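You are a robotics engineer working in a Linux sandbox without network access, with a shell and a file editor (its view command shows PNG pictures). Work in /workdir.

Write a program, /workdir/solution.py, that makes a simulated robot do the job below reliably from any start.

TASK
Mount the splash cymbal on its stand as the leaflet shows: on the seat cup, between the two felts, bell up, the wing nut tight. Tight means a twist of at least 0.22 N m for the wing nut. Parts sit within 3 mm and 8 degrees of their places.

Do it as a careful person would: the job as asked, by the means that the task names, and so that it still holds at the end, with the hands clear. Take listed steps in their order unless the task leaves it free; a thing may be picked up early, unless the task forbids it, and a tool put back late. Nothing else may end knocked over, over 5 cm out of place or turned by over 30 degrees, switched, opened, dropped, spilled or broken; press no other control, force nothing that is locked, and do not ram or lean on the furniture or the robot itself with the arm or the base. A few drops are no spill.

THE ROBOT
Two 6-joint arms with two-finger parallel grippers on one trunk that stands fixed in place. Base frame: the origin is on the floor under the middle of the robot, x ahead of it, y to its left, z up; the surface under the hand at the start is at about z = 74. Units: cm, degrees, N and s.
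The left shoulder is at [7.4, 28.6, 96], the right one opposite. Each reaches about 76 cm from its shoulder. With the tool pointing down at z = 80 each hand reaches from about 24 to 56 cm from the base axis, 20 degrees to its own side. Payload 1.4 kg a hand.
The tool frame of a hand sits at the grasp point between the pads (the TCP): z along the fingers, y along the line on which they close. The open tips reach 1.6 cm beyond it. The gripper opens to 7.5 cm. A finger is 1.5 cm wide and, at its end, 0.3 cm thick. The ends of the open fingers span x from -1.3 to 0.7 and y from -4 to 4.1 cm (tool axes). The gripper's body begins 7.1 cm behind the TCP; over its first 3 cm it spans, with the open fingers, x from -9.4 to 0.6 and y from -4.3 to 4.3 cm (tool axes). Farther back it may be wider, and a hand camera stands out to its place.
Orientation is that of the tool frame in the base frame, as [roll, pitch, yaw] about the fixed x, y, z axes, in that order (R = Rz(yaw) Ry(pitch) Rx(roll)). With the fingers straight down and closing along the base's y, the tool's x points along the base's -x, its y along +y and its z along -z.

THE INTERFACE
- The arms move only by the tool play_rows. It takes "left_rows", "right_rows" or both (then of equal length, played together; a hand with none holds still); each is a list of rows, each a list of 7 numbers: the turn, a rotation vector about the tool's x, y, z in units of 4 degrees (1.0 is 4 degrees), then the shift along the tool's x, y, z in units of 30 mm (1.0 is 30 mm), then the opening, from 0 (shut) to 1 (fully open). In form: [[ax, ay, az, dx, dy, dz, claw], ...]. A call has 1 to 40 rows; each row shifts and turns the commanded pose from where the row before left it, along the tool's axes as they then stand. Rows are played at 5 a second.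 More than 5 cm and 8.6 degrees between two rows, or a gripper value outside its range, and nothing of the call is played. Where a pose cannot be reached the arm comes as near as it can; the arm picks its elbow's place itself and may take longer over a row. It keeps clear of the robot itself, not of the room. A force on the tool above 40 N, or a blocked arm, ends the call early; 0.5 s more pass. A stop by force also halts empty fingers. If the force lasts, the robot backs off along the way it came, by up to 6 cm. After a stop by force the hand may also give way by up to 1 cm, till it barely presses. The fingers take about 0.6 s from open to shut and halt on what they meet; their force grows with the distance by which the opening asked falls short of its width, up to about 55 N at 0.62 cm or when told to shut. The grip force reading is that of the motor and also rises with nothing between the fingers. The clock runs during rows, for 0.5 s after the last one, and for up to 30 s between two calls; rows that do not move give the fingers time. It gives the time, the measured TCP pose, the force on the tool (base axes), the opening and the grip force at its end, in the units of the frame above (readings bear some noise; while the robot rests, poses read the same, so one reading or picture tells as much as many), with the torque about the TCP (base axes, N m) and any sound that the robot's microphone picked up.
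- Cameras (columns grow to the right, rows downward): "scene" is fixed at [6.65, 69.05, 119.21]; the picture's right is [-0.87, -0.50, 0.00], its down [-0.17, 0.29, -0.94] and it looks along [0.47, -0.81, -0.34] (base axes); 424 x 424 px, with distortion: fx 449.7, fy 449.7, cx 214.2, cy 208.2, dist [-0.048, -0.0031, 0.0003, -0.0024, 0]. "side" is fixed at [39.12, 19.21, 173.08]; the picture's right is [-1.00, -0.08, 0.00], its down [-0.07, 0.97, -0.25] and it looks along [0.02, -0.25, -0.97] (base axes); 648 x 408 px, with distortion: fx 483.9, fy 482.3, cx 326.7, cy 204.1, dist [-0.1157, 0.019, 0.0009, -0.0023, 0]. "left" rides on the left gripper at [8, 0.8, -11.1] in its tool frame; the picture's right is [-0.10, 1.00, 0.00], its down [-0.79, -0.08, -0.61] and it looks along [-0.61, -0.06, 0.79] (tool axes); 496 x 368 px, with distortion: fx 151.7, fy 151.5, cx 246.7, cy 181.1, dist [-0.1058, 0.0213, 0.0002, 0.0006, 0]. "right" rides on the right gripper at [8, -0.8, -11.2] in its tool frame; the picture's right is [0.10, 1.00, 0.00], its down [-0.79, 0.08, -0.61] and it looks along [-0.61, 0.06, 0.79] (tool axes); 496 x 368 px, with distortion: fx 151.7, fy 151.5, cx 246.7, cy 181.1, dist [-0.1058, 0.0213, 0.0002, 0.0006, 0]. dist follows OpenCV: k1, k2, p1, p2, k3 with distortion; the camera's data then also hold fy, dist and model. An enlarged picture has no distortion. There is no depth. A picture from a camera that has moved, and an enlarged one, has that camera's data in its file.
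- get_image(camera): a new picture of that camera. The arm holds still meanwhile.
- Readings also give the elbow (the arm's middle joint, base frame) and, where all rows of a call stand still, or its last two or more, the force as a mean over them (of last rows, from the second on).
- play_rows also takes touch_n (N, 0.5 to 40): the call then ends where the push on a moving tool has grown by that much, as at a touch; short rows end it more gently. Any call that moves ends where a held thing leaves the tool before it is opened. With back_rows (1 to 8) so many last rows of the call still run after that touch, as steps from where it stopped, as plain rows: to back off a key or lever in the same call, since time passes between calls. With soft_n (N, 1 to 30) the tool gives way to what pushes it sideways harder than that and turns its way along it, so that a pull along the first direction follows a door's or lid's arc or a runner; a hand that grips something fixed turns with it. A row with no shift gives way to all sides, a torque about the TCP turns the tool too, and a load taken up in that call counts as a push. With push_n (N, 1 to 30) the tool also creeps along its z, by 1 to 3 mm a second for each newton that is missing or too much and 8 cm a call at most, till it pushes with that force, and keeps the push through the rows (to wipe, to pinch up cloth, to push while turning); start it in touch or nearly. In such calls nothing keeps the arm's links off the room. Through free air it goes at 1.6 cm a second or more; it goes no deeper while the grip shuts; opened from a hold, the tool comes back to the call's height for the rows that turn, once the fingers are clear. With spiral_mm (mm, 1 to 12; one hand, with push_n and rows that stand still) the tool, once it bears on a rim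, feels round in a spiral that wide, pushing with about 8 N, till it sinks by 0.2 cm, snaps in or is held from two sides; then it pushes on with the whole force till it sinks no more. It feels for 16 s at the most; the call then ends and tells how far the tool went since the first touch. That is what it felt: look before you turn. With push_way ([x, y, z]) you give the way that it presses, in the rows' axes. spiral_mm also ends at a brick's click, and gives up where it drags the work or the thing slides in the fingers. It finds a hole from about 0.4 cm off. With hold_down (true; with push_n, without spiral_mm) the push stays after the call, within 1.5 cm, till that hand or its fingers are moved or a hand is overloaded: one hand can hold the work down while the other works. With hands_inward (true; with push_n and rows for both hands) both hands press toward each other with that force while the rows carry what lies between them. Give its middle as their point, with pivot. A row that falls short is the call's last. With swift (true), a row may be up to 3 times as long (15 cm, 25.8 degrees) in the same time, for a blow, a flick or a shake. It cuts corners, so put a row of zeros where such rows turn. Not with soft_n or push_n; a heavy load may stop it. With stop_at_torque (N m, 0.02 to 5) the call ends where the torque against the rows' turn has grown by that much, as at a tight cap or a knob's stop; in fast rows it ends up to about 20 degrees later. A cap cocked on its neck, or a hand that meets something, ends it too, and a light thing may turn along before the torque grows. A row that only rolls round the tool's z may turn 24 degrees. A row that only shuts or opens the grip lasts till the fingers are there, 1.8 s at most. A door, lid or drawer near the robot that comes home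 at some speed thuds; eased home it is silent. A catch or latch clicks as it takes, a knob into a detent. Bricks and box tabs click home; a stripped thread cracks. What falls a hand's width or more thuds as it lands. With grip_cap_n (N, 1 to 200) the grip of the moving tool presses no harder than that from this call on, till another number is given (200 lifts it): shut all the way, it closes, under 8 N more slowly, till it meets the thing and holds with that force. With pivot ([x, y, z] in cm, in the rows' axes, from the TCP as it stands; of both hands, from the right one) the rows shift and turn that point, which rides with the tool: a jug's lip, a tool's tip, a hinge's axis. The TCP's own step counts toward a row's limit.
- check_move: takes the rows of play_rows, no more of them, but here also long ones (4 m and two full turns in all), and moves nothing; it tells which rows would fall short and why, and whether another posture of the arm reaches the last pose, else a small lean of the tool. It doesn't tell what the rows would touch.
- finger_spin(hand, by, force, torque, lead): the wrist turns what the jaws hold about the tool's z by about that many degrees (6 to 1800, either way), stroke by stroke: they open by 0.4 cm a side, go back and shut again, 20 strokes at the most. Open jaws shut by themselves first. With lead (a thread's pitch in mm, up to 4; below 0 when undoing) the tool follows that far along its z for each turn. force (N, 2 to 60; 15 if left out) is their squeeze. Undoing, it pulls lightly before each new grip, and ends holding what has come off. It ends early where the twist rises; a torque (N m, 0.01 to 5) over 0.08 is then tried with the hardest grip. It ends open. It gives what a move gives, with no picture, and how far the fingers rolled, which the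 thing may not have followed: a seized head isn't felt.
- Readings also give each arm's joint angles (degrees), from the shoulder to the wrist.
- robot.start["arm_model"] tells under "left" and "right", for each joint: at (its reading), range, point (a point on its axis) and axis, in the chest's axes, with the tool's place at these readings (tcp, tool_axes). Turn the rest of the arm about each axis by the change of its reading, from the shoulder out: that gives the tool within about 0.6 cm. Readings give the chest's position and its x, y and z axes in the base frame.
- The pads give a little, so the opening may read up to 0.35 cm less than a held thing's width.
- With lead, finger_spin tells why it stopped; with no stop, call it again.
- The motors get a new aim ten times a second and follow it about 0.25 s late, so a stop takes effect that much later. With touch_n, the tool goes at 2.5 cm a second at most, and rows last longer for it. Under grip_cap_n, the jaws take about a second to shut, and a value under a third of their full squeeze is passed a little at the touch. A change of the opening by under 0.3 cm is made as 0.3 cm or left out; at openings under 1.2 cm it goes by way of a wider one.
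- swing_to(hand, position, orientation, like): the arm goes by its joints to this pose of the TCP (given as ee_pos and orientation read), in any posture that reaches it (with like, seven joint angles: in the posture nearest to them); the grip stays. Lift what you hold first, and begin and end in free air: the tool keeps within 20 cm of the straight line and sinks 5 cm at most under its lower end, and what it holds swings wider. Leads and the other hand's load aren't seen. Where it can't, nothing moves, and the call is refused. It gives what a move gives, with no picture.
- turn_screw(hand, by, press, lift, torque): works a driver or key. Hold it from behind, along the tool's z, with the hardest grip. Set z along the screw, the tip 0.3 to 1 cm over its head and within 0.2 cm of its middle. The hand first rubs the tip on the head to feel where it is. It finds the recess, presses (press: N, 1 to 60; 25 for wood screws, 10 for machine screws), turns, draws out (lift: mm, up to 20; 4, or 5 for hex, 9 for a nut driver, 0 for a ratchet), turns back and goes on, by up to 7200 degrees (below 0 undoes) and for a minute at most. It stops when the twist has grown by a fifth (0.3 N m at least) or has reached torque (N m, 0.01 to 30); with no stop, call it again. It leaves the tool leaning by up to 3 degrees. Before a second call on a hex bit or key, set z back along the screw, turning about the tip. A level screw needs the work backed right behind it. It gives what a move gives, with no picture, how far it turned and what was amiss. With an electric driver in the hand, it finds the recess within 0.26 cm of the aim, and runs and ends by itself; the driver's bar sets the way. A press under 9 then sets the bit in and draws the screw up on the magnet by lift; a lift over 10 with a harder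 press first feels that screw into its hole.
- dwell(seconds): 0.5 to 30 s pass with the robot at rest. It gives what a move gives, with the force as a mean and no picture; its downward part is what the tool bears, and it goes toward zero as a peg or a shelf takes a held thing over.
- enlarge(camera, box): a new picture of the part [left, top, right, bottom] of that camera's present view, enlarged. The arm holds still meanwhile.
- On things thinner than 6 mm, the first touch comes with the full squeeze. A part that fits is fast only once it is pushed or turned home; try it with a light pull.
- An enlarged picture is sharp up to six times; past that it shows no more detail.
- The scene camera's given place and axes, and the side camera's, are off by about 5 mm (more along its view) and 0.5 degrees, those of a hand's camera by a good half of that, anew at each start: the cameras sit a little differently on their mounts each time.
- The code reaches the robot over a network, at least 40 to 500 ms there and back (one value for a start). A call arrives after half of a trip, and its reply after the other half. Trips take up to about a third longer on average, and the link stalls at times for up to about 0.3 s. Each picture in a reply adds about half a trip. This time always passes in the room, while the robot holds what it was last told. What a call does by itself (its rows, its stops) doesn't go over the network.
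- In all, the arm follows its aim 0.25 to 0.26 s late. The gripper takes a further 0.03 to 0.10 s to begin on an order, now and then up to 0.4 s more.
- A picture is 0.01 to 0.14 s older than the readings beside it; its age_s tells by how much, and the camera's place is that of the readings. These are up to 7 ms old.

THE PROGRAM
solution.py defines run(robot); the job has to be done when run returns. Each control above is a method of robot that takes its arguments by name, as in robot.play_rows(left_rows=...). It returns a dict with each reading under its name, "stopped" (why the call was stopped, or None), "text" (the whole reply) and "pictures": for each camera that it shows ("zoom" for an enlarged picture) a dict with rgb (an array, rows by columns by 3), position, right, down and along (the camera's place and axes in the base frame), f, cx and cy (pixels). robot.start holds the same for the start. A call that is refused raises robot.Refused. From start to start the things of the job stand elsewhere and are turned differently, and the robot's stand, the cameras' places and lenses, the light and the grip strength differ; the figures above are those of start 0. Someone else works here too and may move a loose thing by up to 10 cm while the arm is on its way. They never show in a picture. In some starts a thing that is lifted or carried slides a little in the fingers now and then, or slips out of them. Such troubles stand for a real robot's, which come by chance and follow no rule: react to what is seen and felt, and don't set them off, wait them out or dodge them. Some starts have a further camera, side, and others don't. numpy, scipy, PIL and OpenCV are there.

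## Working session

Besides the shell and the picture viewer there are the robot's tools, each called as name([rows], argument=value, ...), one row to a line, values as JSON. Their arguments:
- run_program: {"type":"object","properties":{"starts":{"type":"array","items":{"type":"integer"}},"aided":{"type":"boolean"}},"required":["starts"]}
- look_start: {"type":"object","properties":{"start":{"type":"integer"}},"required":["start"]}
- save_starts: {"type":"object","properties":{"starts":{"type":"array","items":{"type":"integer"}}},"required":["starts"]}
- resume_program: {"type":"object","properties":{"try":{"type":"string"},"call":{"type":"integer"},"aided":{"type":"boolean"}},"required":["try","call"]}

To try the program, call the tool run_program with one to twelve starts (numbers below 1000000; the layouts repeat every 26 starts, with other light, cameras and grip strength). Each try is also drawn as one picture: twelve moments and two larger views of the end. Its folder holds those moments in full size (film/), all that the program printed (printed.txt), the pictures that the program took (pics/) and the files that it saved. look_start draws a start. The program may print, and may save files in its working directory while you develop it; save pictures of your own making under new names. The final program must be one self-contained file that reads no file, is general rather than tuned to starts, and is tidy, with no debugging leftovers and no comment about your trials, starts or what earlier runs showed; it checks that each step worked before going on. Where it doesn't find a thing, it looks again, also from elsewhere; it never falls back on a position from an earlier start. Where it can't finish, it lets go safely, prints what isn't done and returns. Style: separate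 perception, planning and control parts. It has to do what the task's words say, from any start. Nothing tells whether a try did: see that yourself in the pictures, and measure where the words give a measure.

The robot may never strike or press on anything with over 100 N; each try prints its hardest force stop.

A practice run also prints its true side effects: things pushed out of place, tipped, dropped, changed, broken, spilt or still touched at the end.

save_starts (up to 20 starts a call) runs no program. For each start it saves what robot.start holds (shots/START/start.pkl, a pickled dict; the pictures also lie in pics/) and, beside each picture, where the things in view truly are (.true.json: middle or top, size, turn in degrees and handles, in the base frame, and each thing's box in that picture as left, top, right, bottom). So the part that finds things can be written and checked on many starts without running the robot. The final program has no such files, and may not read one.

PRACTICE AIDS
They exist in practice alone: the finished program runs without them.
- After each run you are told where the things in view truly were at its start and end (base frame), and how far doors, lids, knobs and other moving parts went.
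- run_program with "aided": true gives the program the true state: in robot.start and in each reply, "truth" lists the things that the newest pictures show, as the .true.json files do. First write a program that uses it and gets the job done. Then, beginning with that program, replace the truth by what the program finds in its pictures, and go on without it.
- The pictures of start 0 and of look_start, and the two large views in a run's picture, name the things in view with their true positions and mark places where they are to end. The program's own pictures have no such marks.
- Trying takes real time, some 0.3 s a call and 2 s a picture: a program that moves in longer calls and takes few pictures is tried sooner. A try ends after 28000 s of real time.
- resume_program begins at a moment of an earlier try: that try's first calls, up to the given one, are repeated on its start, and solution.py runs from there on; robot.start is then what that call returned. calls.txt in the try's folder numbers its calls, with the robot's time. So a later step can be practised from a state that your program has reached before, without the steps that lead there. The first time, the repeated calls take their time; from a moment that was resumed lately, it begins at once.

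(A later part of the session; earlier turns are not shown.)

```bash
cd /workdir; cat src/e_planning.py
```

```text
# ======================================================================================
# Planning
# ======================================================================================

LYING = 40  # the tilt from which a part has to be stood up


class Setback(Exception):
    """A step did not work out."""


class Chain:
    """Forward and inverse kinematics of one arm, for many postures at once."""
    JOINTS = [0, 1, 3, 4, 5, 6]
    STRETCHED = 23  # the elbow's angle at which the arm is all but straight

    def __init__(self, start, side):
        model = start["arm_model"][side]
        chest = Pose(start["chest position"], np.array(start["chest axes"]).T)
        self.home = np.radians(model["at"])[self.JOINTS]
        self.low, self.high = np.radians(model["range"])[self.JOINTS].T
        self.low[2] = np.radians(self.STRETCHED)
        self.points = chest.out(model["point"])[self.JOINTS]
        self.axes = unit(np.array(model["axis"]) @ chest.R.T)[self.JOINTS]
        self.tool = Pose(chest.out(model["tcp"]), turn(turn_of(chest.R @ np.array(model["tool_axes"]).T)))

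    def frames(self, q):
        """Tool position, tool axes, Jacobian and joint places for each row of q."""
        q = np.atleast_2d(q)
        R, t = np.tile(np.eye(3), (len(q), 1, 1)), np.zeros((len(q), 3))
        points, axes = [], []
        for point, axis, angle in zip(self.points, self.axes, (q - self.home).T):
            points.append(R @ point + t)
            axes.append(R @ axis)
            R = R @ turn(angle[:, None] * axis)
            t = points[-1] - R @ point
        p, points, axes = R @ self.tool.p + t, np.stack(points, 1), np.stack(axes, 1)
        jacobian = np.concatenate([np.cross(axes, p[:, None] - points), axes], 2).transpose(0, 2, 1)
        return p, R @ self.tool.R, jacobian, points

    def poses(self, q):
        return [Pose(p, R) for p, R in zip(*self.frames(q)[:2])]

    def solve(self, poses, seed):
        """Joint angles for each pose, and how far they fall short of it."""
        goal_p, goal_R = np.array([a.p for a in poses]), np.array([a.R for a in poses])
        q = np.broadcast_to(seed, (len(poses), 6)).copy()
        weight = np.array([1, 1, 1, 20, 20, 20.0])
        for _ in range(60):
            p, R, jacobian, _ = self.frames(q)
            miss = np.c_[goal_p - p, turn_of(goal_R @ R.transpose(0, 2, 1))] * weight
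            if abs(miss).max() < 1e-4:
                break
            Jt = jacobian.transpose(0, 2, 1) * weight
            step = np.linalg.solve(Jt @ Jt.transpose(0, 2, 1) + 0.05 * np.eye(6), Jt @ miss[..., None])[..., 0]
            q = np.clip(q + step / np.maximum(abs(step).max(1, keepdims=True) / 0.3, 1), self.low, self.high)
        return q, np.linalg.norm(miss, axis=1)

    def margin(self, q):
        """Degrees to the nearest joint limit; those of a stretched elbow gain little and count less."""
        return np.degrees(np.minimum((q - self.low) / [1, 1, 3, 1, 1, 1], self.high - q).min(-1))

    def links(self, q):
        """Points along the forearm and the wrist."""
        joints = self.frames(q)[3]
        return np.hstack([np.linspace(joints[:, i], joints[:, i + 1], n, axis=1) for i, n in ((2, 9), (3, 4), (4, 3))])


def way_in(kind, pose):
    """The poses that lead to a grip; the first is the one to look from."""
    if kind is CYMBAL:
        outside = pose.shifted(-3.5 * pose.R[:, 0])
        return [outside.shifted(3 * UP), outside, pose]
    up = unit(UP - pose.R[2, 1] * pose.R[:, 1])
    return [pose.shifted(4 * up), pose.shifted(1.2 * up), pose]


def way_out(kind, pose):
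    return way_in(kind, pose)[1::-1] if kind is CYMBAL else [pose.shifted(0.8 * UP - 2.2 * pose.R[:, 2])]


def grip_on(part, R):
    """The pose with given axes in which the fingers close on a part.

    One wing tip of a lying nut is on the ground: the fingers' lowest corners aim at the tips,
    and the finger on that side is the lower one.
    """
    if part.kind is not NUT or part.pose.tilt() < LYING:
        return Pose(part.hold - R @ part.kind.pad, R)
    wings = part.pose.R[:, 0] * np.sign(part.pose.R[:, 0] @ R[:, 1])
    R = turn_between(R[:, 1], unit(2 * R[:, 1] + wings)) @ R
    corner = min(FINGER_OUTLINE[1:4] * [1, 0, 1] @ R.T, key=lambda corner: corner[2])
    return Pose(part.pose.out(WING_TIP * UP) - 0.5 * UP - corner, R)


def upright(hand, held, place):
    """The pose to which a hand has to go so that what it holds stands upright at a place."""
    return Pose(place, turn_between(held.R[:, 2], UP) @ held.R) @ held.inv() @ hand


def astride(nut, azimuth, lean):
    """The pose from which a nut on the rod is turned."""
    R = leaning(azimuth, lean)
    return Pose(nut.pose.out(1.4 * UP) - R @ NUT.pad, R)


def cheapest(options, complaint):
    """The option with the least cost, which is its first entry; gives the other entries."""
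    options = [option for option in options if np.isfinite(option[0])]
    if not options:
        raise Setback(complaint)
    return min(options, key=lambda option: option[0])[1:]


class Planner:
    """Chooses hand poses that the arms reach and that keep clear of the scene."""
    CLEAR = 2.5  # room round a travelling hand
    DETOURS = [(0, 0), (5, 0), (11, 0), (18, 0), (0, 6), (6, 7), (13, 9), (21, 9)]  # up, back
    VIEWPOINTS = [(-16, 18, 24, -10, 18), (-5, 25, 20, -25, 25), (-20, 9, 22, 0, 12)]  # from the board; azimuth, lean

    def __init__(self, scene):
        self.scene = scene

    def margins(self, arm, poses):
        """Degrees to the nearest joint limit at each pose; below zero where the arm cannot take it."""
        q, short = arm.joints_for(poses)
        return np.where((short < 0.02) & (self.link_room(arm, q) > 0.3), arm.chain.margin(q), -1)

    def link_room(self, arm, q):
        """The distance from the forearm and the wrist to the things and the table, in each posture."""
        links = arm.chain.links(q)
        near = KDTree(self.scene.obstacles(arm.load)).query(links)[0]
        return np.min([near, links[..., 2] - BOARD_Z, self.before_leaflet(links)], axis=(0, 2)) - LINK_RADIUS

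    def arm_room(self, arm, solids, q):
        """The distance from an arm and the solids of its hand to the other arm, in each posture."""
        other = self.scene.other(arm)
        balls = np.vstack([other.chain.links(other.q)[0], other.pose.out(HAND_BALLS)])
        local = np.array([pose.into(balls) for pose in arm.bias.true_poses(q)])
        links = KDTree(balls).query(arm.chain.links(q))[0] - LINK_RADIUS
        return np.hstack([links] + [solid.distance(local) for solid in solids]).min(1) - LINK_RADIUS

    def before_leaflet(self, x):
        x = self.scene.board.pose.into(x)
        return LEAFLET_GAP + 0.5 * x[..., 2] - x[..., 0]

    def heights(self, solids, poses):
        corners = np.vstack([solid.points for solid in solids])
        placed = np.array([pose.out(corners) for pose in poses])
        return (placed[..., 2] - self.scene.ground(placed)).min(1)

    def room(self, solids, poses, apart):
        """The distance from some solids to the leaflet and to all things but one, at each pose."""
        points, corners = self.scene.obstacles(apart), np.vstack([solid.points for solid in solids])
        leaflet = self.before_leaflet(np.array([pose.out(corners) for pose in poses])).min(1)
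        local = np.array([pose.into(points) for pose in poses])
        return np.min([leaflet] + [solid.distance(local).min(1) for solid in solids], axis=0)

    def crowding(self, arm, legs):
        """By how much a route comes too near to anything; near its ends less room will do."""
        solids = hand_solids(arm.width) + [HAND_CAMERA]
        if arm.load:
            solids.append(Hull(arm.pose.into(arm.load.points())))
        path = np.vstack([np.linspace(a, b, int(np.degrees(abs(b - a).max()) / 3) + 2) for a, b in zip(legs, legs[1:])])
        poses = arm.bias.true_poses(path)
        room = np.min([self.room(solids, poses, arm.load), self.heights(solids, poses), self.link_room(arm, path),
                       self.arm_room(arm, solids, path)], axis=0)
        way = np.r_[0, np.cumsum(length(np.diff([pose.p for pose in poses], axis=0)))]
        needed = np.minimum(room[0] + 0.1 * way, room[-1] + 0.1 * (way[-1] - way)) - 0.1
        return max((np.minimum(needed, self.CLEAR) - room).max(), 0)

    def route(self, arm, goal):
        """Postures that lead to a goal, by way of points above or behind both ends where need be.

        A load is rather lifted to its height first than carried up on a slant.
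        """
        ends = []
        for pose in arm.pose, goal:
            backward = -unit(pose.R[:, 2] * [1, 1, 0])
            q, short = arm.joints_for([pose.shifted(up * UP + back * backward) for up, back in self.DETOURS])
            ends.append(q[short < 0.02])
        if short[0] >= 0.02:
            raise Setback(f"the {arm.side} arm does not reach its goal")
        routes = [np.array([arm.q, a, b, ends[1][0]]) for a, b in product([arm.q, *ends[0]], ends[1])]
        efforts = [length(np.diff(legs, axis=0)).sum() for legs in routes]
        if arm.load:
            efforts += 0.05 * np.maximum([goal.p[2] - arm.bias.true_poses(legs[1])[0].p[2] for legs in routes], 0)
        best, least = None, np.inf
        for i in np.argsort(efforts):
            if efforts[i] < least and (cost := efforts[i] + 3 * self.crowding(arm, routes[i])) < least:
                best, least = routes[i], cost
        if self.crowding(arm, best) > self.CLEAR - 0.5:
            raise Setback(f"the {arm.side} arm has no clear way")
        return [b for a, b in zip(best, best[1:]) if length(b - a) > 0.003]

    def swivel(self, arm, poses, centre):
        """The middle and the half width of the turns about a vertical axis that keep some poses in reach."""
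        yaws = np.arange(0, 360, 5)
        margins = self.margins(arm, [pose.turned(yawed(yaw), centre) for yaw in yaws for pose in poses])
        blocked = yaws[margins.reshape(len(yaws), -1).min(1) < 3]
        gaps = np.diff(np.r_[blocked, blocked[0] + 360])
        return wrapped(blocked[gaps.argmax()] + gaps.max() / 2), gaps.max() / 2 - 5

    def threading(self, arm, kind, hand, held):
        """The pose that holds a part over the rod, and the half width of the arm's swivel there.

        It lies in the middle of the swivel; for the nut, at the end from which it is screwed on.
        """
        top = self.scene.on_rod(ROD_TOP - kind.hole)
        poses = [upright(hand, held, top + height * UP) for height in (2.2, -kind.depth)]
        middle, half = self.swivel(arm, poses, top)
        return poses[0].turned(yawed(middle + np.clip(half - 5, 0, 50) * (kind is NUT)), top), half

    def across(self, arm, place):
        """Whether a place lies on the other arm's side of the stand."""
        return arm.sign * (place - self.scene.stand.pose.p)[1] < 0

    def grips(self, arm, part, axes):
        """Poses that close on a part, each with its cost."""
        kind, solids = part.kind, hand_solids(part.kind.opening) + [HAND_CAMERA]
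        poses = [grip_on(part, R) for R in axes]
        lifts = np.maximum(0.2 - self.heights(solids, poses), 0)
        ways = [way_in(kind, pose.shifted(lift * UP)) for pose, lift in zip(poses, lifts)]
        margins = self.margins(arm, [pose for way in ways for pose in way[::2]]).reshape(-1, 2).min(1)
        remote = length(part.hold - arm.chain.points[0]) / 30 + self.across(arm, part.hold)
        for way, lift, margin in zip(ways, lifts, margins):
            if margin > 2 and lift < 0.5 and (room := self.room(solids, way, part).min()) > 0.15:
                yield 3 / np.sqrt(margin) + 2 * max(1.5 - room, 0) + remote, way[-1]

    def grasp(self, part):
        """The arm and the pose with which a part that stands or leans is best taken to the rod."""
        kind, options = part.kind, []
        tilt = turn_between(UP, part.pose.R[:, 2])
        azimuths = bearing(tilt.T @ part.pose.R[:, 0]) + np.array([-90, 90]) if kind is NUT else range(-180, 180, 10)
        frames = [np.eye(3)] if part.pose.tilt() < 6 else [tilt] if kind is CYMBAL else [tilt, np.eye(3)]
        for arm, lean, frame in product(self.scene.arms, kind.leans, frames):
            axes = [frame @ leaning(azimuth, lean, kind.roll * arm.sign) for azimuth in azimuths]
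            for cost, pose in sorted(self.grips(arm, part, axes), key=lambda grip: grip[0])[:2 * len(frames) - 1]:
                over_rod, half = self.threading(arm, kind, pose, part.gripped(pose))
                narrow = max((60 if kind is NUT else 25) - half, 0) / 10 if half >= 0 else np.inf
                options.append((cost + narrow + abs(180 - over_rod.tilt() - kind.leans[0]) / 15, arm, pose))
        return cheapest(options, f"the {kind.name} cannot be gripped")

    def free_spot(self, part):
        """Where a part is put down: the cymbal on its peg, any other on the board, clear of the rest."""
        if part.kind is CYMBAL:
            return self.scene.peg.pose.p + PEG_HEIGHT * UP
        spots = self.scene.board.pose.out(block(range(-7, 6), range(-24, 25), [0]))
        room = KDTree(self.scene.obstacles(part)[:, :2]).query(spots[:, :2])[0]
        return spots[(length(spots - part.origin) + 4 * np.maximum(6 - room, 0)).argmin()]

    def setting_down(self, arm, part, hand, held):
        """Poses that put a part down, each with its cost.

        A part that leans a little falls upright by itself. One that cannot be stood up at once
        is laid with its top toward the robot, from where it can.
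        """
        solids, spot = hand_solids(part.kind.opening) + [HAND_CAMERA], self.free_spot(part)
        level, leaning_axis = upright(hand, held, spot), unit(np.cross(UP, held.R[:, 2]))
        outward = unit((spot - arm.chain.points[0]) * [1, 1, 0])
        poses, costs = [], []
        for tilt, yaw in product((0,) if part.kind is CYMBAL else (0, 10, 20, 30, held.tilt()), range(0, 360, 15)):
            pose = level.turned(yawed(yaw) @ turn(leaning_axis * np.radians(tilt)), spot)
            placed = Thing(part.solids, pose @ hand.inv() @ held)
            poses.append(pose.shifted((spot[2] - placed.points()[:, 2].min()) * UP))
            costs.append(tilt / 10 + (tilt > LYING) * 4 * (1 + placed.pose.R[:, 2] @ outward))
        drops = np.maximum(0.15 - self.heights(solids, poses), 0)
        poses = [pose.shifted(drop * UP) for pose, drop in zip(poses, drops)]
        margins = np.minimum(*(self.margins(arm, [pose.shifted(up * UP) for pose in poses]) for up in (0, 4)))
        for pose, cost, margin, drop in zip(poses, costs, margins, drops):
            if margin > 2 and drop < 1 and (room := self.room(solids, [pose], part)[0]) > 0.15:
                yield cost + 3 / np.sqrt(margin) + 2 * max(1.5 - room, 0) + 4 * drop, pose

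    def righting(self, part):
        """The arm and the pose with which a lying part is best taken to be stood up."""
        azimuth, options = bearing(part.pose.R[:, 2]), []
        axes = [leaning(azimuth, lean) for lean in (-35, -28, -20, -10, 10, 25)]
        axes += [leaning(azimuth + 180, lean) for lean in (46, 42, 35)]
        for arm in self.scene.arms:
            for cost, pose in self.grips(arm, part, axes):
                endings = [ending for ending, _ in self.setting_down(arm, part, pose, part.pose)]
                options.append((cost + min(endings, default=np.inf), arm, pose))
        return cheapest(options, f"the {part.kind.name} cannot be stood up")

    def strokes(self, nut):
        """The arm, the lean and the range of azimuths with which the nut is best turned."""
        options = []
        for arm, lean in product(self.scene.arms, (33, 40, 47)):
            pose = astride(nut, 0, lean)
            middle, half = self.swivel(arm, [pose.shifted(up * UP) for up in (-1.2, 1.8)], nut.pose.p)
            if half >= 50 and self.margins(arm, [astride(nut, middle, lean).shifted(3 * UP)])[0] > 2:
                options.append((lean / 7 + max(70 - half, 0) / 10, arm, lean, middle - 45, middle + min(half, 55)))
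        return cheapest(options, "the wing nut is out of reach")

    def post(self, arm):
        """From where a hand watches the other one work at the rod."""
        place = self.scene.on_rod(ROD_TOP) + [-2, 19 * arm.sign, 4]
        poses = [Pose(place, leaning(-15 * arm.sign, lean)) for lean in (28, 38, 48)]
        return poses[np.minimum(self.margins(arm, poses), 8).argmax()]

    def viewpoints(self, part):
        arms = sorted(self.scene.arms, key=lambda arm: length(arm.chain.points[0] - part.pose.p))
        for (x, y, z, azimuth, lean), arm in product(self.VIEWPOINTS, arms):
            pose = Pose(self.scene.board.pose.p + [x, y * arm.sign, z], leaning(azimuth * arm.sign, lean))
            if self.margins(arm, [pose])[0] > 2:
                yield arm, pose

    @staticmethod
    def rest(arm):
        return Pose([28, 36 * arm.sign, 100], leaning(0, 18))
```

```bash
cd /workdir; cat src/f_arm.py
```

```text
# ======================================================================================
# Control: the arms
# ======================================================================================

class Bias:
    """Kalman filter for how the true hand pose differs from what the motors read.

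    State: joint offsets, a steady pose offset, and a local one that fades as the arm moves on.
    """
    SAG = np.radians([0, 0.54, 0, 2.5, 0, 0]) / 30
    LOCAL = spread(0.13, 0.2) ** 2

    def __init__(self, chain, q):
        self.chain, self.q = chain, q
        self.x = np.zeros(18)
        joints = np.radians([0.8, 0.7, 0.5, 2.6, 1.1, 2.0])
        mix = np.eye(18)
        mix[6:9, :6] = -chain.frames(q)[2][0, :3]
        self.P = mix @ np.diag(np.r_[joints ** 2, spread(0.5, 0.4) ** 2, self.LOCAL]) @ mix.T

    def joint_offsets(self, q):
        p, R, jacobian, _ = self.chain.frames(q)
        lever = jacobian[:, 2] + np.cross(jacobian[:, 3:].transpose(0, 2, 1), -15 * R[:, None, :, 2])[..., 2]
        return self.x[:6] - self.SAG * lever

    def true_poses(self, q):
        return [pose.moved(self.x[6:12] + self.x[12:]) for pose in self.chain.poses(q + self.joint_offsets(q))]

    def joints_for(self, poses, seed):
        offset = self.x[6:12] + self.x[12:]
        q, short = self.chain.solve([pose.moved(-offset) for pose in poses], seed)
        return q - self.joint_offsets(q), short

    def advance(self, q):
        keep = np.exp(-np.linalg.norm(q - self.q) / 0.6 - 0.02)
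        fade = np.r_[np.ones(12), np.full(6, keep)]
        self.q, self.x = q, fade * self.x
        self.P = self.P * np.outer(fade, fade) + np.diag(np.r_[np.zeros(12), self.LOCAL * (1 - keep ** 2)])

    def sensitivity(self):
        return np.c_[self.chain.frames(self.q + self.x[:6])[2][0], np.eye(6), np.eye(6)]

    def sigma(self):
        H = self.sensitivity()
        return np.sqrt(np.diag(H @ self.P @ H.T))

    def observe(self, pose, covariance):
        H = self.sensitivity()
        gain = self.P @ H.T @ np.linalg.inv(H @ self.P @ H.T + covariance)
        start, self.P = self.x, self.P - gain @ H @ self.P
        for _ in range(3):
            self.x = start + gain @ (pose.minus(self.true_poses(self.q)[0]) + H @ (self.x - start))


class Friction:
    """Each joint trails its aim by centre + BAND * direction; the centre is learnt while it moves."""
    BAND = np.radians([0.14, 0.85, 0.44, 0.35, 0.32, 0.35])

    def __init__(self):
        self.centre, self.doubt = np.zeros(6), np.full(6, 5.0)

    def lag(self, direction):
        return self.centre + self.BAND * direction

    def learn(self, lag, direction, moved):
        surprise = lag - self.lag(direction)
        sliding = (direction != 0) & ((abs(moved) > np.radians(0.08)) | (surprise * direction > 0))
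        self.doubt += 5 * min(length(moved), 0.5) + 0.05
        gain = sliding * self.doubt / (self.doubt + 1)
        self.centre += gain * surprise
        self.doubt *= 1 - gain


class Arm:
    """One arm with its gripper; poses are true ones, as the pictures tell them."""
    OPENING = 7.5
    STIFFNESS = np.array([80, 80, 80, 12, 10, 10])  # of the joints, N m per radian

    def __init__(self, robot, side):
        self.robot, self.side, self.sign = robot, side, 1 if side == "left" else -1
        self.chain = Chain(robot.start, side)
        self.friction = Friction()
        self.reply = robot.start
        self.q = self.read_joints()
        self.bias = Bias(self.chain, self.q)
        self.hand = Thing([])
        self.calibrated = False
        self.mount = self.read_pose().inv() @ camera_pose(robot.start["pictures"][side])
        self.aim, self.aim_q = self.read_pose(), self.q
        self.direction = np.zeros(6)
        self.claw = 1.0
        self.load = None
        self.update(robot.start)

    def reading(self, name):
        return self.reply[f"{self.side}_{name}"]

    @property
    def width(self):
        return self.reading("width")

    @property
    def pose(self):
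        return self.hand.pose

    def read_pose(self):
        turned = Rotation.from_euler("xyz", self.reading("orientation"), degrees=True)
        return Pose(self.reading("ee_pos"), turned.as_matrix())

    def read_joints(self):
        """The joints' readings, refined by that of the pose."""
        q = np.radians(self.reading("joint angles"))[Chain.JOINTS]
        p, R, jacobian, _ = (column[0] for column in self.chain.frames(q))
        weight = np.radians(0.03) / spread(0.012, 0.04)
        J = jacobian * weight[:, None]
        return q + np.linalg.solve(J.T @ J + np.eye(6), J.T @ (weight * self.read_pose().minus(Pose(p, R))))

    def update(self, reply):
        self.reply = reply
        self.q = self.read_joints()
        self.bias.advance(self.q)
        self.hand.solids = hand_solids(self.width)
        self.place_hand(self.bias.true_poses(self.q)[0])

    def place_hand(self, pose):
        if self.load is not None:
            self.load.pose = pose @ self.hand.pose.inv() @ self.load.pose
        self.hand.pose = pose

    def observe(self, pose, covariance):
        self.bias.observe(pose, covariance + np.diag(spread(0.005, 0.02) ** 2))
        self.place_hand(self.bias.true_poses(self.q)[0])

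    def joints_for(self, poses, nearby=False):
        return self.bias.joints_for(poses, self.q if nearby else self.chain.home)

    def play(self, rows, **options):
        """Play rows; tells what cut them short, if anything did."""
        for first in range(0, len(rows), 40):
            reply = self.robot.play_rows(**{self.side + "_rows": rows[first:first + 40]}, **options)
            self.update(reply)
            if trouble := reply["stopped"] or "out of reach" in reply["text"] and "a pose was out of reach":
                self.aim, self.aim_q, self.direction = self.read_pose(), self.q, np.zeros(6)
                return trouble
        return ""

    def row_to(self, aim):
        """Rows that take the commanded pose to aim, each within the allowed step."""
        step = self.aim.inv() @ aim
        turning = turn_of(step.R)
        n = int(max(np.linalg.norm(step.p) / 4.5, np.degrees(np.linalg.norm(turning)) / 8)) + 1
        self.aim = aim
        return [[*map(float, np.degrees(turning) / n / 4), *map(float, step.p @ turn(turning * k / n) / n / 3),
                 float(self.claw)] for k in range(n)]

    def command(self, aims):
        """Run through joint aims; a stop, a shortfall or the loss of the load is a setback."""
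        trouble = self.play([row for aim in self.chain.poses(np.array([*aims, aims[-1]])) for row in self.row_to(aim)])
        part = self.load
        if part and part.known and ("left the tool" in trouble or self.width < min(part.kind.widths[0] / 2, 0.3)):
            part.known, trouble = False, f"the {part.kind.name} left the fingers"
        if trouble:
            raise Setback(trouble)

    def follow(self, path, free=True):
        """Run through joint postures, leading each joint by its friction."""
        before = last = self.q
        aims = []
        for q in path:
            moving = abs(q - last) > np.radians(0.03)
            self.direction = np.where(moving, np.sign(q - last), self.direction)
            self.aim_q = np.where(moving, q + self.friction.lag(self.direction), self.aim_q)
            last = np.where(moving, q, last)
            aims.append(np.clip(self.aim_q, self.chain.low + 0.01, self.chain.high - 0.01))
        self.command(aims)
        if free:
            self.friction.learn(self.aim_q - self.q, self.direction, self.q - before)

    @staticmethod
    def easing(steps):
        return (1 - np.cos(np.linspace(0, np.pi, int(1.5 * steps) + 3)[1:])) / 2

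    def travel(self, q):
        """Go to a posture by the joints."""
        reach = length(self.chain.poses(q)[0].p - self.read_pose().p)
        steps = self.easing(max(np.degrees(abs(q - self.q).max()) / 5, reach / 2.5))
        self.follow(self.q + steps[:, None] * (q - self.q))

    def trace(self, poses, free=True):
        path, short = self.joints_for(poses, nearby=True)
        if short.max() > 0.3:
            raise Setback(f"the {self.side} arm does not reach a pose")
        self.follow(path, free)

    def move(self, pose, free=True):
        """Go to a pose along a straight line; free tells that nothing is touched on the way."""
        way = pose.minus(self.pose)
        steps = self.easing(max(length(way[:3]) / 1.5, np.degrees(length(way[3:])) / 4))
        self.trace([self.pose.moved(s * way) for s in steps], free)

    def settle(self, pose, within, tries=4):
        """Move to a pose and take out what the friction leaves over."""
        for _ in range(tries):
            miss = pose.minus(self.pose)
            if length(miss[:3]) > within or np.degrees(length(miss[3:])) > 10 * within:
                self.move(pose)

    def press(self, poses, point, pushes):
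        """Run through poses while pushing down on a point, by aiming the soft joints beyond them."""
        path = self.joints_for(poses, nearby=True)[0]
        forces = -np.outer(pushes, UP)
        wrenches = np.c_[forces, np.cross(point - np.array([pose.p for pose in poses]), forces)] / 100
        self.follow(path + np.einsum("nij,ni->nj", self.chain.frames(path)[2], wrenches) / self.STIFFNESS, False)

    def relax(self):
        """Stop pushing: aim at where the arm is."""
        aims = np.linspace(self.aim_q, self.q, 4)[1:]
        self.aim_q, self.direction = self.q, np.zeros(6)
        self.command(aims)

    def grip(self, width, force=200):
        self.claw = width / self.OPENING
        for _ in range(3):
            if not self.play([[0, 0, 0, 0, 0, 0, float(self.claw)]] * 2, grip_cap_n=force):
                break

    def take(self, part):
        """Shut on a part; tells whether the fingers met what they should."""
        self.grip(0, part.kind.squeeze)
        if not part.kind.widths[0] < self.width < part.kind.widths[1]:
            return False
        self.load, part.pose, part.handled = part, part.gripped(self.pose), True
        if part.kind is FELT:
            part.scale = np.array([1, self.width / (2 * FELT.radius), 1])
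        return True

    def unload(self):
        part, self.load = self.load, None
        part.scale = np.ones(3)
        return part
```

```bash
cd /workdir; cat src/g_job.py
```

```text
# ======================================================================================
# Control: the job
# ======================================================================================

class Job:
    ATTEMPTS = 9
    TIGHT = 0.4  # N m beyond the joints' friction, well over the 0.22 N m asked for
    LIGHT, FIRM = 3.0, 14.0  # N on the nut; the firm push keeps the loose stand from turning along
    SURVEYS = [(30, 18, 99, -10, 18), (34, 22, 103, -15, 28), (26, 24, 101, -20, 12)]  # left hand; azimuth, lean

    def __init__(self, robot):
        self.arms = [Arm(robot, "right"), Arm(robot, "left")]
        self.scene = Scene(self.arms)
        self.planner = Planner(self.scene)
        self.surveyed = self.tight = False
        self.twists = []  # readings while the nut runs free
        self.strained = 0  # degrees turned against nearly the full twist

    def do(self):
        self.persevere(self.survey)
        for part in self.scene.parts[:-1]:
            self.persevere(self.mount, part)
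        self.persevere(self.fasten, self.scene.parts[-1])

    def leave(self):
        self.persevere(self.withdraw)

    def persevere(self, step, *arguments):
        for attempt in range(1, self.ATTEMPTS + 1):
            try:
                self.let_go()
                return step(*arguments)
            except Setback as setback:
                print(f"Setback: {setback}.")
                if attempt == self.ATTEMPTS:
                    raise

    def withdraw(self):
        for arm in self.inner_first() if self.surveyed else ():
            self.go(arm, self.planner.rest(arm))

    def undone(self):
        steps = [f"the {part.kind.name} is not mounted" for part in self.scene.parts if not part.mounted]
        return steps + ["the wing nut is not tight"] * (not self.tight)

    # Getting about and finding things

    def go(self, arm, pose):
        for q in self.planner.route(arm, pose):
            arm.travel(q)

    def inner_first(self):
        return sorted(self.arms, key=lambda arm: arm.sign * (arm.pose.p - self.scene.board.pose.p)[1])

    def make_way(self, arm, place):
        """Send the other arm to its post, or to rest if this one is to work on its side."""
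        other = self.scene.other(arm)
        self.go(other, self.planner.rest(other) if self.planner.across(arm, place) else self.planner.post(other))

    def survey(self):
        scene = self.scene
        for x, y, z, azimuth, lean in self.SURVEYS:
            for arm in self.inner_first():
                arm.travel(arm.joints_for([Pose([x, y * arm.sign, z], leaning(azimuth * arm.sign, lean))])[0][0])
            views = {arm: wide_view(arm) for arm in self.arms}
            for arm, view in views.items():
                if not arm.calibrated:
                    calibrate_camera(arm, view)
            if all(arm.calibrated for arm in self.arms) and scene.find_board(list(views.values())):
                break
        else:
            raise Setback("the board was not found")
        self.surveyed = True
        for part in sorted([scene.stand, *scene.parts], key=lambda part: "brass dark red edge".index(part.kind.look)):
            for arm in self.arms[::-1] if part.kind is CYMBAL else self.arms:
                if scene.find(part, arm, views[arm]):
                    break
        felts = [part for part in scene.parts if part.kind is FELT]
        if all(felt.known for felt in felts):
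            nearer_first = sorted((felt.pose for felt in felts), key=lambda pose: length(pose.p - scene.stand.pose.p))
            for felt, pose in zip(felts, nearer_first):
                felt.pose = pose
                scene.note(felt)

    def seek(self, part):
        """Look from one place after another for a part that is not known; on the rod first."""
        scene = self.scene
        if part.handled and not part.known:
            for arm in self.inner_first():
                self.go(arm, self.planner.post(arm))
            scene.find_on_rod(part, self.arms)
            self.check_stand()
        for arm, pose in () if part.known else self.planner.viewpoints(part):
            self.go(arm, pose)
            if scene.find(part, arm, scene.look(arm)):
                break
        if not part.known:
            raise Setback(f"the {part.kind.name} was not found")

    def check_stand(self):
        if not self.scene.stand.known:
            raise Setback("the stand is not where it was")

    # Taking and putting down

    def fetch(self, arm, part, pose):
        """Take a part with a planned grip, and lift it."""
        kind, offset = part.kind, part.pose.inv() @ pose
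        self.make_way(arm, part.hold)
        arm.grip(kind.opening)
        for up in (7, 0) if kind is CYMBAL else (0,):  # from close by, the cymbal hides most of the board
            self.go(arm, way_in(kind, pose)[0].shifted(up * UP))
            wide = self.scene.look(arm)
        self.check_stand()
        if not self.scene.confirm(part, arm, wide):
            self.scene.find(part, arm, wide)
            raise Setback(f"the {kind.name} is not where it was")
        pose = part.pose @ offset
        for waypoint in way_in(kind, pose)[1:]:
            arm.settle(waypoint, 0.15)
        if kind is NUT and part.pose.tilt() > LYING:  # one of its wing tips lies on the board
            arm.press([pose] * 4, part.hold, np.linspace(0, self.LIGHT, 4))
        if not arm.take(part):
            self.back_off(arm, kind)
            raise Setback(f"the grip missed the {kind.name}")
        arm.move(arm.pose.shifted(4 * UP))

    def back_off(self, arm, kind):
        """Open the fingers and take them off the part."""
        if arm.load:
            arm.unload()
        arm.grip(kind.opening)
        for waypoint in way_out(kind, arm.pose):
            arm.move(waypoint)

    def put_down(self, arm):
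        """Stand the held part where it came from."""
        part = arm.load
        pose, = cheapest(self.planner.setting_down(arm, part, arm.pose, part.pose),
                         f"the {part.kind.name} cannot be put down")
        self.make_way(arm, self.planner.free_spot(part))
        self.go(arm, pose.shifted(4 * UP))
        self.scene.look(arm)
        arm.settle(pose.shifted(UP), 0.15)
        arm.move(pose, free=False)
        part.origin = part.middle
        self.back_off(arm, part.kind)
        self.scene.find(part, arm, self.scene.look(arm))

    def stand_up(self, part):
        for _ in range(3):
            if part.pose.tilt() < LYING:
                return
            arm, pose = self.planner.righting(part)
            self.fetch(arm, part, pose)
            self.put_down(arm)
            self.seek(part)
        if part.pose.tilt() > LYING:
            raise Setback(f"the {part.kind.name} does not stay upright")

    def let_go(self):
        """Free both hands after a setback."""
        for arm in self.arms:
            part = arm.load
            if part and (part.mounted or not part.known):
                arm.relax()
                self.back_off(arm, part.kind)
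            elif part:
                lift = self.scene.on_rod(ROD_TOP + 1.5)[2] - part.hole[2]
                if lift > 0 and length((part.hole - self.scene.stand.pose.p)[:2]) < 2:
                    arm.move(arm.pose.shifted(lift * UP), free=False)
                self.put_down(arm)

    # Putting a part on the rod

    def mount(self, part):
        self.seek(self.scene.stand)
        self.seek(part)
        if not part.mounted:
            self.stand_up(part)
            arm, pose = self.planner.grasp(part)
            self.fetch(arm, part, pose)
            self.thread(arm, part)
            self.back_off(arm, part.kind)
            self.check_seat(part, self.arms)

    def holding(self, arm, height):
        """The pose that holds the load upright with its hole at a height over the rod's top."""
        return upright(arm.pose, arm.load.pose, self.scene.on_rod(ROD_TOP + height - arm.load.kind.hole))

    def measure(self, arm):
        """Where the hole of the load is, from the rod's top."""
        part = arm.load
        seen = self.scene.gauge(part, self.arms) >= GLIMPSED
        self.check_stand()
        if not seen:
            raise Setback(f"the {part.kind.name} is not seen in the fingers")
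        return part.hole - self.scene.on_rod(ROD_TOP)

    def thread(self, arm, part):
        """Bring the held part over the rod and down on it."""
        other = self.scene.other(arm)
        self.go(arm, self.planner.threading(arm, part.kind, arm.pose, part.pose)[0])
        self.go(other, self.planner.post(other))
        self.measure(arm)
        for _ in range(6):
            self.go(arm, self.planner.threading(arm, part.kind, arm.pose, part.pose)[0])
            if self.centre(arm) and self.lower(arm) and (part.kind is not NUT or self.engage(arm)):
                part.mounted = True
                return
            arm.move(self.holding(arm, 1.5), free=False)
        raise Setback(f"the {part.kind.name} does not go on the rod")

    def centre(self, arm):
        """Bring the load's hole just over the rod, coming from above; tells whether it got there."""
        for tolerance in 0.15, 0.15, 0.18, 0.22:
            arm.settle(self.holding(arm, 1.2), 0.08)
            arm.move(self.holding(arm, 0.5))
            if length(self.measure(arm)[:2]) < tolerance and arm.load.pose.tilt() < 3:
                return True
        return False

    def lower(self, arm):
        """Let the load down the rod in steps; tells whether it got all the way."""
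        part, depth = arm.load, arm.load.kind.depth
        for height in np.linspace(0.1, -depth, int(depth / 0.7) + 2):
            arm.move(self.holding(arm, height), free=False)
            if part.hole[2] > self.scene.on_rod(ROD_TOP + height + 0.8)[2]:
                return False
        miss = self.measure(arm)
        return length(miss[:2]) < 0.3 and miss[2] < 0.7 - depth

    def check_seat(self, part, arms):
        self.scene.find_on_rod(part, arms)
        self.check_stand()
        if not part.mounted:
            raise Setback(f"the {part.kind.name} is not on its seat")

    # Screwing the nut on

    def fasten(self, nut):
        self.mount(nut)
        arm, lean, low, high = self.planner.strokes(nut)
        other = self.scene.other(arm)
        self.go(other, self.planner.rest(other))
        arm.grip(arm.OPENING)
        self.go(arm, astride(nut, low + 45, lean).shifted(2.5 * UP))
        self.check_seat(nut, [arm])
        arm.move(astride(nut, low + 45, lean))
        for _ in range(40):
            if self.stroke(arm, nut, lean, low, high):
                break
        else:
            raise Setback("the wing nut does not get tight")
        self.back_off(arm, NUT)
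        self.check_seat(nut, [arm])
        if nut.pose.p[2] > self.scene.on_rod(nut.seat + 0.3)[2]:
            raise Setback("the wing nut sticks before it meets the felt")
        self.tight = True

    def engage(self, arm):
        """Turn the held nut onto the thread; tells whether it then resists a light pull."""
        middle, half = self.planner.swivel(arm, [arm.pose, *way_out(NUT, arm.pose)], arm.load.pose.p)
        self.screw(arm, min(half - middle, 110))
        height = arm.pose.p[2]
        arm.move(arm.pose.shifted(0.9 * UP), free=False)
        caught = arm.pose.p[2] - height < 0.5
        arm.relax()
        return caught

    def stroke(self, arm, nut, lean, low, high):
        """Swing back, grip the nut by its hub or its wing tips and turn it on; tells whether it is tight."""
        now = bearing(arm.pose.R[:, 2])
        start = high - (high - bearing(nut.pose.R[:, 0])) % 90
        arm.trace([astride(nut, now + s * (start - now), lean) for s in arm.easing(abs(start - now) / 8)])
        self.check_seat(nut, [arm])
        start += wrapped(bearing(nut.pose.R[:, 0]) - start, 90)
        arm.settle(astride(nut, min(start, high + 3), lean), 0.15, 2)
        arm.grip(0)
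        tight = False
        if min(abs(arm.width - 2 * half) for half in (HUB_RADIUS, NUT.radius)) < 0.4:
            arm.load = nut
            tight = self.screw(arm, start - low)
            arm.unload()
        arm.grip(arm.OPENING)
        return tight

    def screw(self, arm, angle):
        """Turn the held nut clockwise by an angle at the most; tells whether it has got tight."""
        nut = arm.load
        start, point = arm.pose, nut.hold
        idle = np.median(self.twists + [0.05] * 3)
        near = nut.pose.p[2] < self.scene.on_rod(nut.seat + 0.3)[2]
        turned = push = twist = 0
        while turned < angle and twist < self.TIGHT and self.strained < 30:
            step = min(np.clip((self.TIGHT - twist) / 0.025, 5, 15), angle - turned) if push else 0
            pushes = np.linspace(push, self.FIRM if near or twist > 0.12 else max(push, self.LIGHT), 4)[1:]
            angles = np.linspace(turned, turned + step, 4)[1:]
            arm.press([start.turned(yawed(-a), point) for a in angles], point, pushes)
            turned, push, twist = turned + step, pushes[-1], arm.reading("torque")[2] - idle
            if step and not near:
                self.twists.append(twist + idle)
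            self.strained += step * (near and twist > 0.75 * self.TIGHT)
        arm.relax()
        return twist >= self.TIGHT or self.strained >= 30


def run(robot):
    job = Job(robot)
    for step in job.do, job.leave:
        try:
            step()
        except (Setback, robot.Refused) as trouble:
            print(f"Stopped: {trouble}.")
    print("Not done: " + ", ".join(job.undone()) + "." if job.undone() else "The cymbal is mounted.")
```

```bash
cd /workdir; cat dev/dbg.py; echo ------; cat dev/x_short.py; echo ------; cat dev/build.py; echo -----; cat dev/t_plan.py; echo -----; cat dev/t_cy.py; echo ----; cat dev/res.sh; cat dev/ed.py; cat dev/x_res.py; cat dev/x_state.py
```

```text
# ---- development harness ----
import pickle, sys, os
np.set_printoptions(precision=2,suppress=True,linewidth=170)
import builtins
LOGF=open('log.txt','a',buffering=1)
def print(*a):
    builtins.print(*a,file=LOGF)
    t=' '.join(map(str,a))
    if t.startswith(('Setback','Stopped','Not done','The cymbal','   !!','>')) or LOUD: builtins.print(t.replace('; the commanded pose is now the measured one','')[:190])
LOUD=False
class Spy:
    def __init__(s,robot): s.r=robot; s.start=robot.start; s.n=0; s.truth={}; s.Refused=robot.Refused; s.note(robot.start)
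    def note(s,r):
        seen={}
        for t in r.get('truth') or []: seen.setdefault(t['name'],[]).append(t)
        s.truth.update(seen)
    def __getattr__(s,k):
        if k.startswith('__') or k=='r': raise AttributeError(k)
        f=getattr(s.r,k)
        def g(**kw):
            r=f(**kw); s.n+=1; s.note(r)
            if k not in('get_image','enlarge'):
                extra=[l for l in r['text'].split('\n') if l and not l.startswith(('time_s','left_','right_','chest','right joints','left joints','stops so far')) and 'stops so far' not in l]
                if extra or r['stopped']: print('   !!',s.n,str(extra)[:300])
            return r
        return g
    def __getstate__(s): return dict(n=s.n,truth=s.truth)
    def __setstate__(s,d): s.__dict__.update(d)
    def T(s,name): return ' '.join(f"{t['centre']} yaw{t['yaw']} tilt{t['tilt']}" for t in s.truth.get(name,[]))
def overlay(view, traces, scale=2):
    im = cv2.resize((255*(view.rgb[..., ::-1]/255)**.75).astype(np.uint8), None, fx=scale, fy=scale, interpolation=cv2.INTER_CUBIC)
    for t in traces:
        if t.view is not view: continue
        for u, g in zip(t.uv, getattr(t, 'good', np.ones(len(t.uv), bool))):
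            cv2.circle(im, (int(((u[0] + .5) * scale - .5) * 16), int(((u[1] + .5) * scale - .5) * 16)), 7, (0, 255, 0) if g else (255, 0, 255), -1, cv2.LINE_AA, 4)
    return im
LAST=[]; NSAVE=[0]
_refine=refine
def refine(*a,**k):
    r=_refine(*a,**k); LAST[:]=r[0]; return r
def shot(tag,views=None,traces=None):
    traces=LAST if traces is None else traces
    views=views or list({id(t.view):t.view for t in traces}.values())
    os.makedirs('ov',exist_ok=True)
    for v in views:
        NSAVE[0]+=1; cv2.imwrite(f'ov/{NSAVE[0]:03d}_{tag}.jpg',overlay(v,traces),[1,90])
Pose.__repr__=lambda s:f'{s.p} t{np.degrees(np.arcsin(s.R[:2,2]))}'
def state(a,tag=''):
    print(f'#{a.robot.n}',tag,a.side[0],a.pose.p,'lag',a.aim.p-a.read_pose().p,'F',a.reading('wrist_force'),'T',a.reading('torque'),'w',a.width,a.reading('grasp_force'))
class Pk(pickle.Pickler):
    def reducer_override(s,o):
        if isinstance(o,Kind): return (eval,('__import__("builtins").DEVG["%s"]'%{'stand':'STAND','seat cup':'CUP','felt':'FELT','cymbal':'CYMBAL','wing nut':'NUT'}[o.name],))
        if isinstance(o,type) and globals().get(o.__name__) is o: return (eval,('__import__("builtins").DEVG["%s"]'%o.__name__,))
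        return NotImplemented
import builtins; builtins.DEVG=globals()
def save(obj,spy,tag):
    for a in obj.arms: a.reply={k:v for k,v in a.reply.items() if k!='pictures'}
    Pk(open(f'state_{spy.n}_{tag}.pkl','wb')).dump(obj); print('saved',spy.n,tag)
def load(path,robot):
    obj=pickle.load(open(path,'rb')); spy=obj.arms[0].robot; spy.r=robot; spy.start=robot.start; spy.Refused=robot.Refused
    return obj,spy

NAMES={'seat cup':'seat cup','wing nut':'wing nut','felt':'cymbal felt','cymbal':'splash cymbal','stand':'cymbal stand'}
SPY=[None]
def al(P): return f'az{bearing(P.R[:,2]):.0f} l{np.degrees(np.arccos(-P.R[2,2])):.0f}'
def log(*a): print(f'#{SPY[0].n}',*a)
def tru(p):
    T=SPY[0].truth.get(NAMES[p.kind.name])
    if not T: return ''
    t=min(T,key=lambda t:length(np.array(t['centre'])-p.middle)); return f"| truth {t['centre']} y{t['yaw']} t{t['tilt']}"
def hook(cls,name,after=None,before=None):
    f=getattr(cls,name)
    def g(*a,**k):
        c=before(*a,**k) if before else None
        r=f(*a,**k)
        if after: after(r,c,*a,**k)
        return r
    setattr(cls,name,g)
BEST=[0]
hook(Scene,'best_of',lambda r,c,*a:BEST.__setitem__(0,r))
def _find(r,c,s,p,a,w): log('find',p.kind.name,a.side[0],r,f'{BEST[0]:.2f}',p.middle,f't{p.pose.tilt():.0f} y{bearing(p.pose.R[:,0]):.0f}',tru(p)); shot('find_'+p.kind.name,traces=s.traces([LAST[0].view],[p]) if LAST else []); (not r) and shot('findwide',[w],[])
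hook(Scene,'find',_find)
hook(Scene,'find_board',lambda r,c,s,v:(log('board',r,s.board.pose.p,f'{bearing(s.board.pose.R[:,0]):.1f} {agreement(LAST):.2f}'),shot('board')))
def _look(r,c,s,a):
    b,t=agreement(LAST,s.board),agreement(LAST,s.stand); d=a.pose.minus(c)
    if b<.62 or t<.4 or length(d[:3])>.5 or VERB: log('look',a.side[0],f'board {b:.2f} stand {t:.2f} d',d[:3],np.degrees(d[3:])); shot('look',[r])
hook(Scene,'look',_look,lambda s,a:a.pose)
hook(Scene,'confirm',lambda r,c,s,p,a,w:(log('confirm',p.kind.name,a.side[0],al(a.pose),r,f'{agreement(LAST):.2f}',p.pose.p-c.p,f't{p.pose.tilt():.0f}'),shot('confirm')),lambda s,p,a,w:p.pose)
def _gauge(r,c,s,p,arms,groups=None):
    log('gauge',p.kind.name,r>=GLIMPSED,f'{agreement(LAST,p):.2f} rod {agreement(LAST,s.stand):.2f} hole',p.hole-s.on_rod(ROD_TOP),f't{p.pose.tilt():.1f} y{bearing(p.pose.R[:,0]):.0f} d',p.pose.p-c.p,tru(p))
    if len(arms)>1 or agreement(LAST,p)<.6 or VERB: shot('gauge',[v for v in {id(t.view):t.view for t in LAST}.values() if v.f[0]>160])
hook(Scene,'gauge',_gauge,lambda s,p,*a:p.pose)
hook(Arm,'take',lambda r,c,a,p:log('take',r,'w',a.width,'F',a.reading('wrist_force'),'off',c),lambda a,p:a.pose.into(p.hold)-p.kind.pad)
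hook(Job,'lower',lambda r,c,j,a:log('lower',r,al(a.pose),'F',a.reading('wrist_force'),'w',a.width))
hook(Job,'engage',lambda r,c,j,a:log('engage',r,RISE))
TW=[]; RISE=[0]
hook(Arm,'move',lambda r,c,a,*x,**k:RISE.__setitem__(0,round(float(a.pose.p[2]-c),2)),lambda a,*x,**k:a.pose.p[2])
hook(Arm,'press',lambda r,c,a,*x:TW.append((a.reading('torque')[2],*a.reading('wrist_force'))))
def _screw(r,c,j,a,g):
    T=np.array(TW); log('screw',a.side[0],r,c,'->',al(a.pose),'w',a.width,'T',T[:,0],'Fz',T[-1,3],f'lat {length(T[:,1:3]).max():.1f}',SPY[0].T('cymbal stand')); TW.clear()
hook(Job,'screw',_screw,lambda j,a,g:al(a.pose))
def _step(j,step,*a):
    if SAVE: save(j,SPY[0],step.__name__+(str(j.scene.parts.index(a[0])) if a else ''))
hook(Job,'persevere',None,_step)
FL=[]
hook(Arm,'follow',lambda r,c,a,path,free=True:FL.append(dict(n=SPY[0].n,side=a.side,q0=c[0],aim0=c[1],x=c[2],path=np.array(path),aim=a.aim_q,q=a.q,dir=a.direction,free=free,J=a.chain.frames(a.q)[2][0],load=a.load and a.load.kind.name,F=a.reading('wrist_force'),T=a.reading('torque'))),lambda a,*x,**k:(a.q,a.aim_q,a.friction.centre.copy()))
def peek(a,tag,x=None):
    w=wide_view(a); p=a.load; v=close_view(a,w,a.pose.out([0,0,1]),3.6); shot(tag,[v],[Trace(v,p,[a.hand])] if p else [])
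def _lifted(r,c,j,a,p,P):
    if p.pose.tilt()>LYING: peek(a,'lifted'); log('lifted',a.width,tru(p))
hook(Job,'fetch',_lifted)
def _bo(j,a,k):
    if a.load and a.load.known and a.pose.p[2]<80: peek(a,'down'); log('down',al(a.pose),a.width,a.load.middle,f't{a.load.pose.tilt():.0f}',tru(a.load),a.reading('wrist_force'))
hook(Job,'back_off',None,_bo)
def _lg(j):
    for a in j.arms:
        if a.load and not a.load.known:
            wide_view(a); [wide_view(o) for o in j.arms if o is not a]
            print('> lost',a.load.kind.name,'at',a.load.middle,'w',a.width,'from',a.load.origin,'stand',j.scene.stand.pose.p[:2],'now',SPY[0].T(NAMES[a.load.kind.name]))
hook(Job,'let_go',None,_lg)
VERB=False; SAVE=True
_run=run
def run(robot):
    SPY[0]=Spy(robot); _run(SPY[0]); pickle.dump(FL,open('follow.pkl','wb')); log('end',SPY[0].r.dwell(seconds=.5)['time_s'])
def resume(robot,path):
    job,SPY[0]=load(path,robot); return job
------

def _short(self,nut):
    self.mount(nut); self.tight=True
Job.fasten=_short
------
import sys,glob
src=''.join(open(f).read() for f in sorted(glob.glob('/workdir/src/*.py')))
open('/workdir/dev/core2.py','w').write(src)
for extra in sys.argv[1:]: src+='\n'+open(f'/workdir/dev/{extra}.py').read()
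open('/workdir/solution.py','w').write(src.rstrip()+'\n')
compile(src,'solution.py','exec')
-----
import sys,json,glob,pickle,time; sys.path.insert(0,'/workdir/dev')
from core2 import *
np.set_printoptions(precision=1,suppress=True,linewidth=170)
class Rb: pass
def setq(a,q):
    a.q=q; a.bias.advance(q); a.place_hand(a.bias.true_poses(q)[0])
def setw(a,w): a.reply=dict(a.reply); a.reply[a.side+'_width']=w; a.hand.solids=hand_solids(w)
def make(k):
    r=Rb(); r.start=pickle.load(open(f'/workdir/shots/{k}/start.pkl','rb')); job=Job(r); sc=job.scene
    T={}
    for f in glob.glob(f'/workdir/shots/{k}/pics/*.true.json'):
        d=json.load(open(f)); d=d['things'] if isinstance(d,dict) else d
        for t in d:
            if not any(np.allclose(t['centre'],u['centre'],atol=.3) for u in T.setdefault(t['name'],[])): T[t['name']].append(t)
    S=np.array([*T['cymbal stand'][0]['centre'][:2],BOARD_Z]); sc.board.pose=Pose(S); sc.stand.pose=Pose(S); sc.stand.known=True
    fe=sorted(T['cymbal felt'],key=lambda t:length(np.array(t['centre'][:2])-S[:2]))
    for p,t in zip(sc.parts,[T['seat cup'][0],fe[0],T['splash cymbal'][0],fe[1],T['wing nut'][0]]):
        p.pose=Pose([*t['centre'][:2],BOARD_Z+(PEG_HEIGHT if p.kind is CYMBAL else 0)],yawed(t['yaw'])); p.known=True; p.origin=p.pose.p
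    sc.note(sc.cymbal)
    for a in job.arms: setq(a,a.joints_for([Pose([30,18*a.sign,99],leaning(-10*a.sign,18))])[0][0])
    return job
def go(job,a,P):
    t=time.time(); r=job.planner.route(a,P); c=job.planner.crowding(a,np.array([a.q,*r])) if r else 0
    if r: setq(a,r[-1])
    return f'[{len(r)} c{c:.1f} {time.time()-t:.1f}s]'
def al(P): return f'az {bearing(P.R[:,2]):.0f} lean {np.degrees(np.arccos(-P.R[2,2])):.0f}'
if __name__=='__main__':
  for k in map(int,sys.argv[1:]):
    job=make(k); sc=job.scene; pl=job.planner; print('start',k,sc.stand.pose.p,[pl.margins(a,[pl.post(a),pl.rest(a)]) for a in job.arms],len(list(pl.viewpoints(sc.stand))))
    for p in sc.parts:
      try:
        t=time.time(); a,P=pl.grasp(p); t=time.time()-t; o=sc.other(a); s=go(job,o,pl.rest(o) if pl.across(a,p.hold) else pl.post(o)); setw(a,p.kind.opening); s+=go(job,a,way_in(p.kind,P)[0])
        m=pl.margins(a,[P])[0]; room=pl.room(hand_solids(p.kind.opening)+[HAND_CAMERA],way_in(p.kind,P),p).min()
        setq(a,a.joints_for([P])[0][0]); a.load=p; p.pose=p.gripped(a.pose); setw(a,sum(p.kind.widths)/2); setq(a,a.joints_for([P.shifted(5*UP)])[0][0])
        H,half=pl.threading(a,p.kind,a.pose,p.pose); s+=go(job,a,H); s+=go(job,o,pl.post(o)); s+=f' gap {pl.arm_room(a,hand_solids(a.width)+[HAND_CAMERA,Hull(a.pose.into(p.points()))],a.q[None])[0]:.1f}'
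        print(f'   {p.kind.name:9s}',a.side,al(P),f'm {m:.0f} room {room:.1f} {t:.1f}s ->',al(H),half,s)
        setq(a,a.joints_for([job.holding(a,-p.kind.depth)])[0][0]); a.unload(); p.pose=Pose(sc.on_rod(p.seat),p.pose.R); p.mounted=True; setw(a,p.kind.opening); setq(a,a.joints_for([way_in(p.kind,a.pose)[0]])[0][0])
      except Setback as e: print('   FAIL',p.kind.name,e); a.load=None
    p.pose=Pose(sc.on_rod(16.6)); a,*r=pl.strokes(p); print('   strokes',a.side,r,go(job,sc.other(a),pl.rest(sc.other(a))),go(job,a,astride(p,r[1]+45,r[0]).shifted(2.5*UP)))
-----
import sys; sys.path.insert(0,'/workdir/dev')
from t_plan import *
np.set_printoptions(precision=0,suppress=True,linewidth=200)
for k in (0,2,4,5,11):
    job=make(k); sc=job.scene; pl=job.planner; p=sc.cymbal; a,P=pl.grasp(p); held=p.gripped(P); a.load=p
    print(k,sc.stand.pose.p)
    for tl in (0,5):
      for h in (2.2,-2.6):
        top=sc.on_rod(ROD_TOP-1.2+h); H=upright(P,held,top); H=H.turned(turn(np.cross(H.R[:,2],-UP)*np.radians(tl)),top+1.2*UP)
        Ps=[H.turned(yawed(az-bearing(H.R[:,2])),top) for az in range(-120,21,10)]
        q,short=a.joints_for(Ps); c=a.chain; m=np.minimum((q-c.low)/[1,1,3,1,1,1],c.high-q)
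        print('  ',tl,h,' '.join(f'{np.degrees(x.min()):3.0f}/{x.argmin()}' if s<.02 else '    -' for x,s in zip(m,short)))
print('        ',' '.join(f'{az:5d}' for az in range(-120,21,10)))
----
#!/bin/bash
# res.sh RUN_START CALL [extras]
f=$(ls /workdir/runs/$1/state_$2_*.pkl | head -1); echo "STATE='$f'" > /workdir/dev/x_state.py; shift; shift; python3 /workdir/dev/build.py dbg x_state x_res "$@"; echo $f
import glob
def sub(tag,old,new,count=1):
    f,=glob.glob(f'/workdir/src/{tag}_*.py'); s=open(f).read()
    assert s.count(old)==count,(tag,s.count(old),old[:80]); open(f,'w').write(s.replace(old,new))
def between(tag,a,b,new):
    f,=glob.glob(f'/workdir/src/{tag}_*.py'); s=open(f).read()
    assert s.count(a)==1,(tag,s.count(a),a); i=s.index(a); j=s.index(b,i+len(a)) if b else len(s); open(f,'w').write(s[:i]+new+s[j:])
def run(robot):
    job=resume(robot,STATE)
    for a in job.arms:
        if not hasattr(a.friction,'centre'): a.friction=Friction(); a.chain.low[2]=np.radians(Chain.STRETCHED)
    job.__dict__.setdefault('strained',0)
    def survey(j): pass
    Job.survey=survey
    for step in job.do, job.leave:
        try: step()
        except Setback as e: print('Stopped',e)
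    print(job.undone()); log('end')
STATE='/workdir/runs/021_start8/state_218_fasten4.pkl'
```

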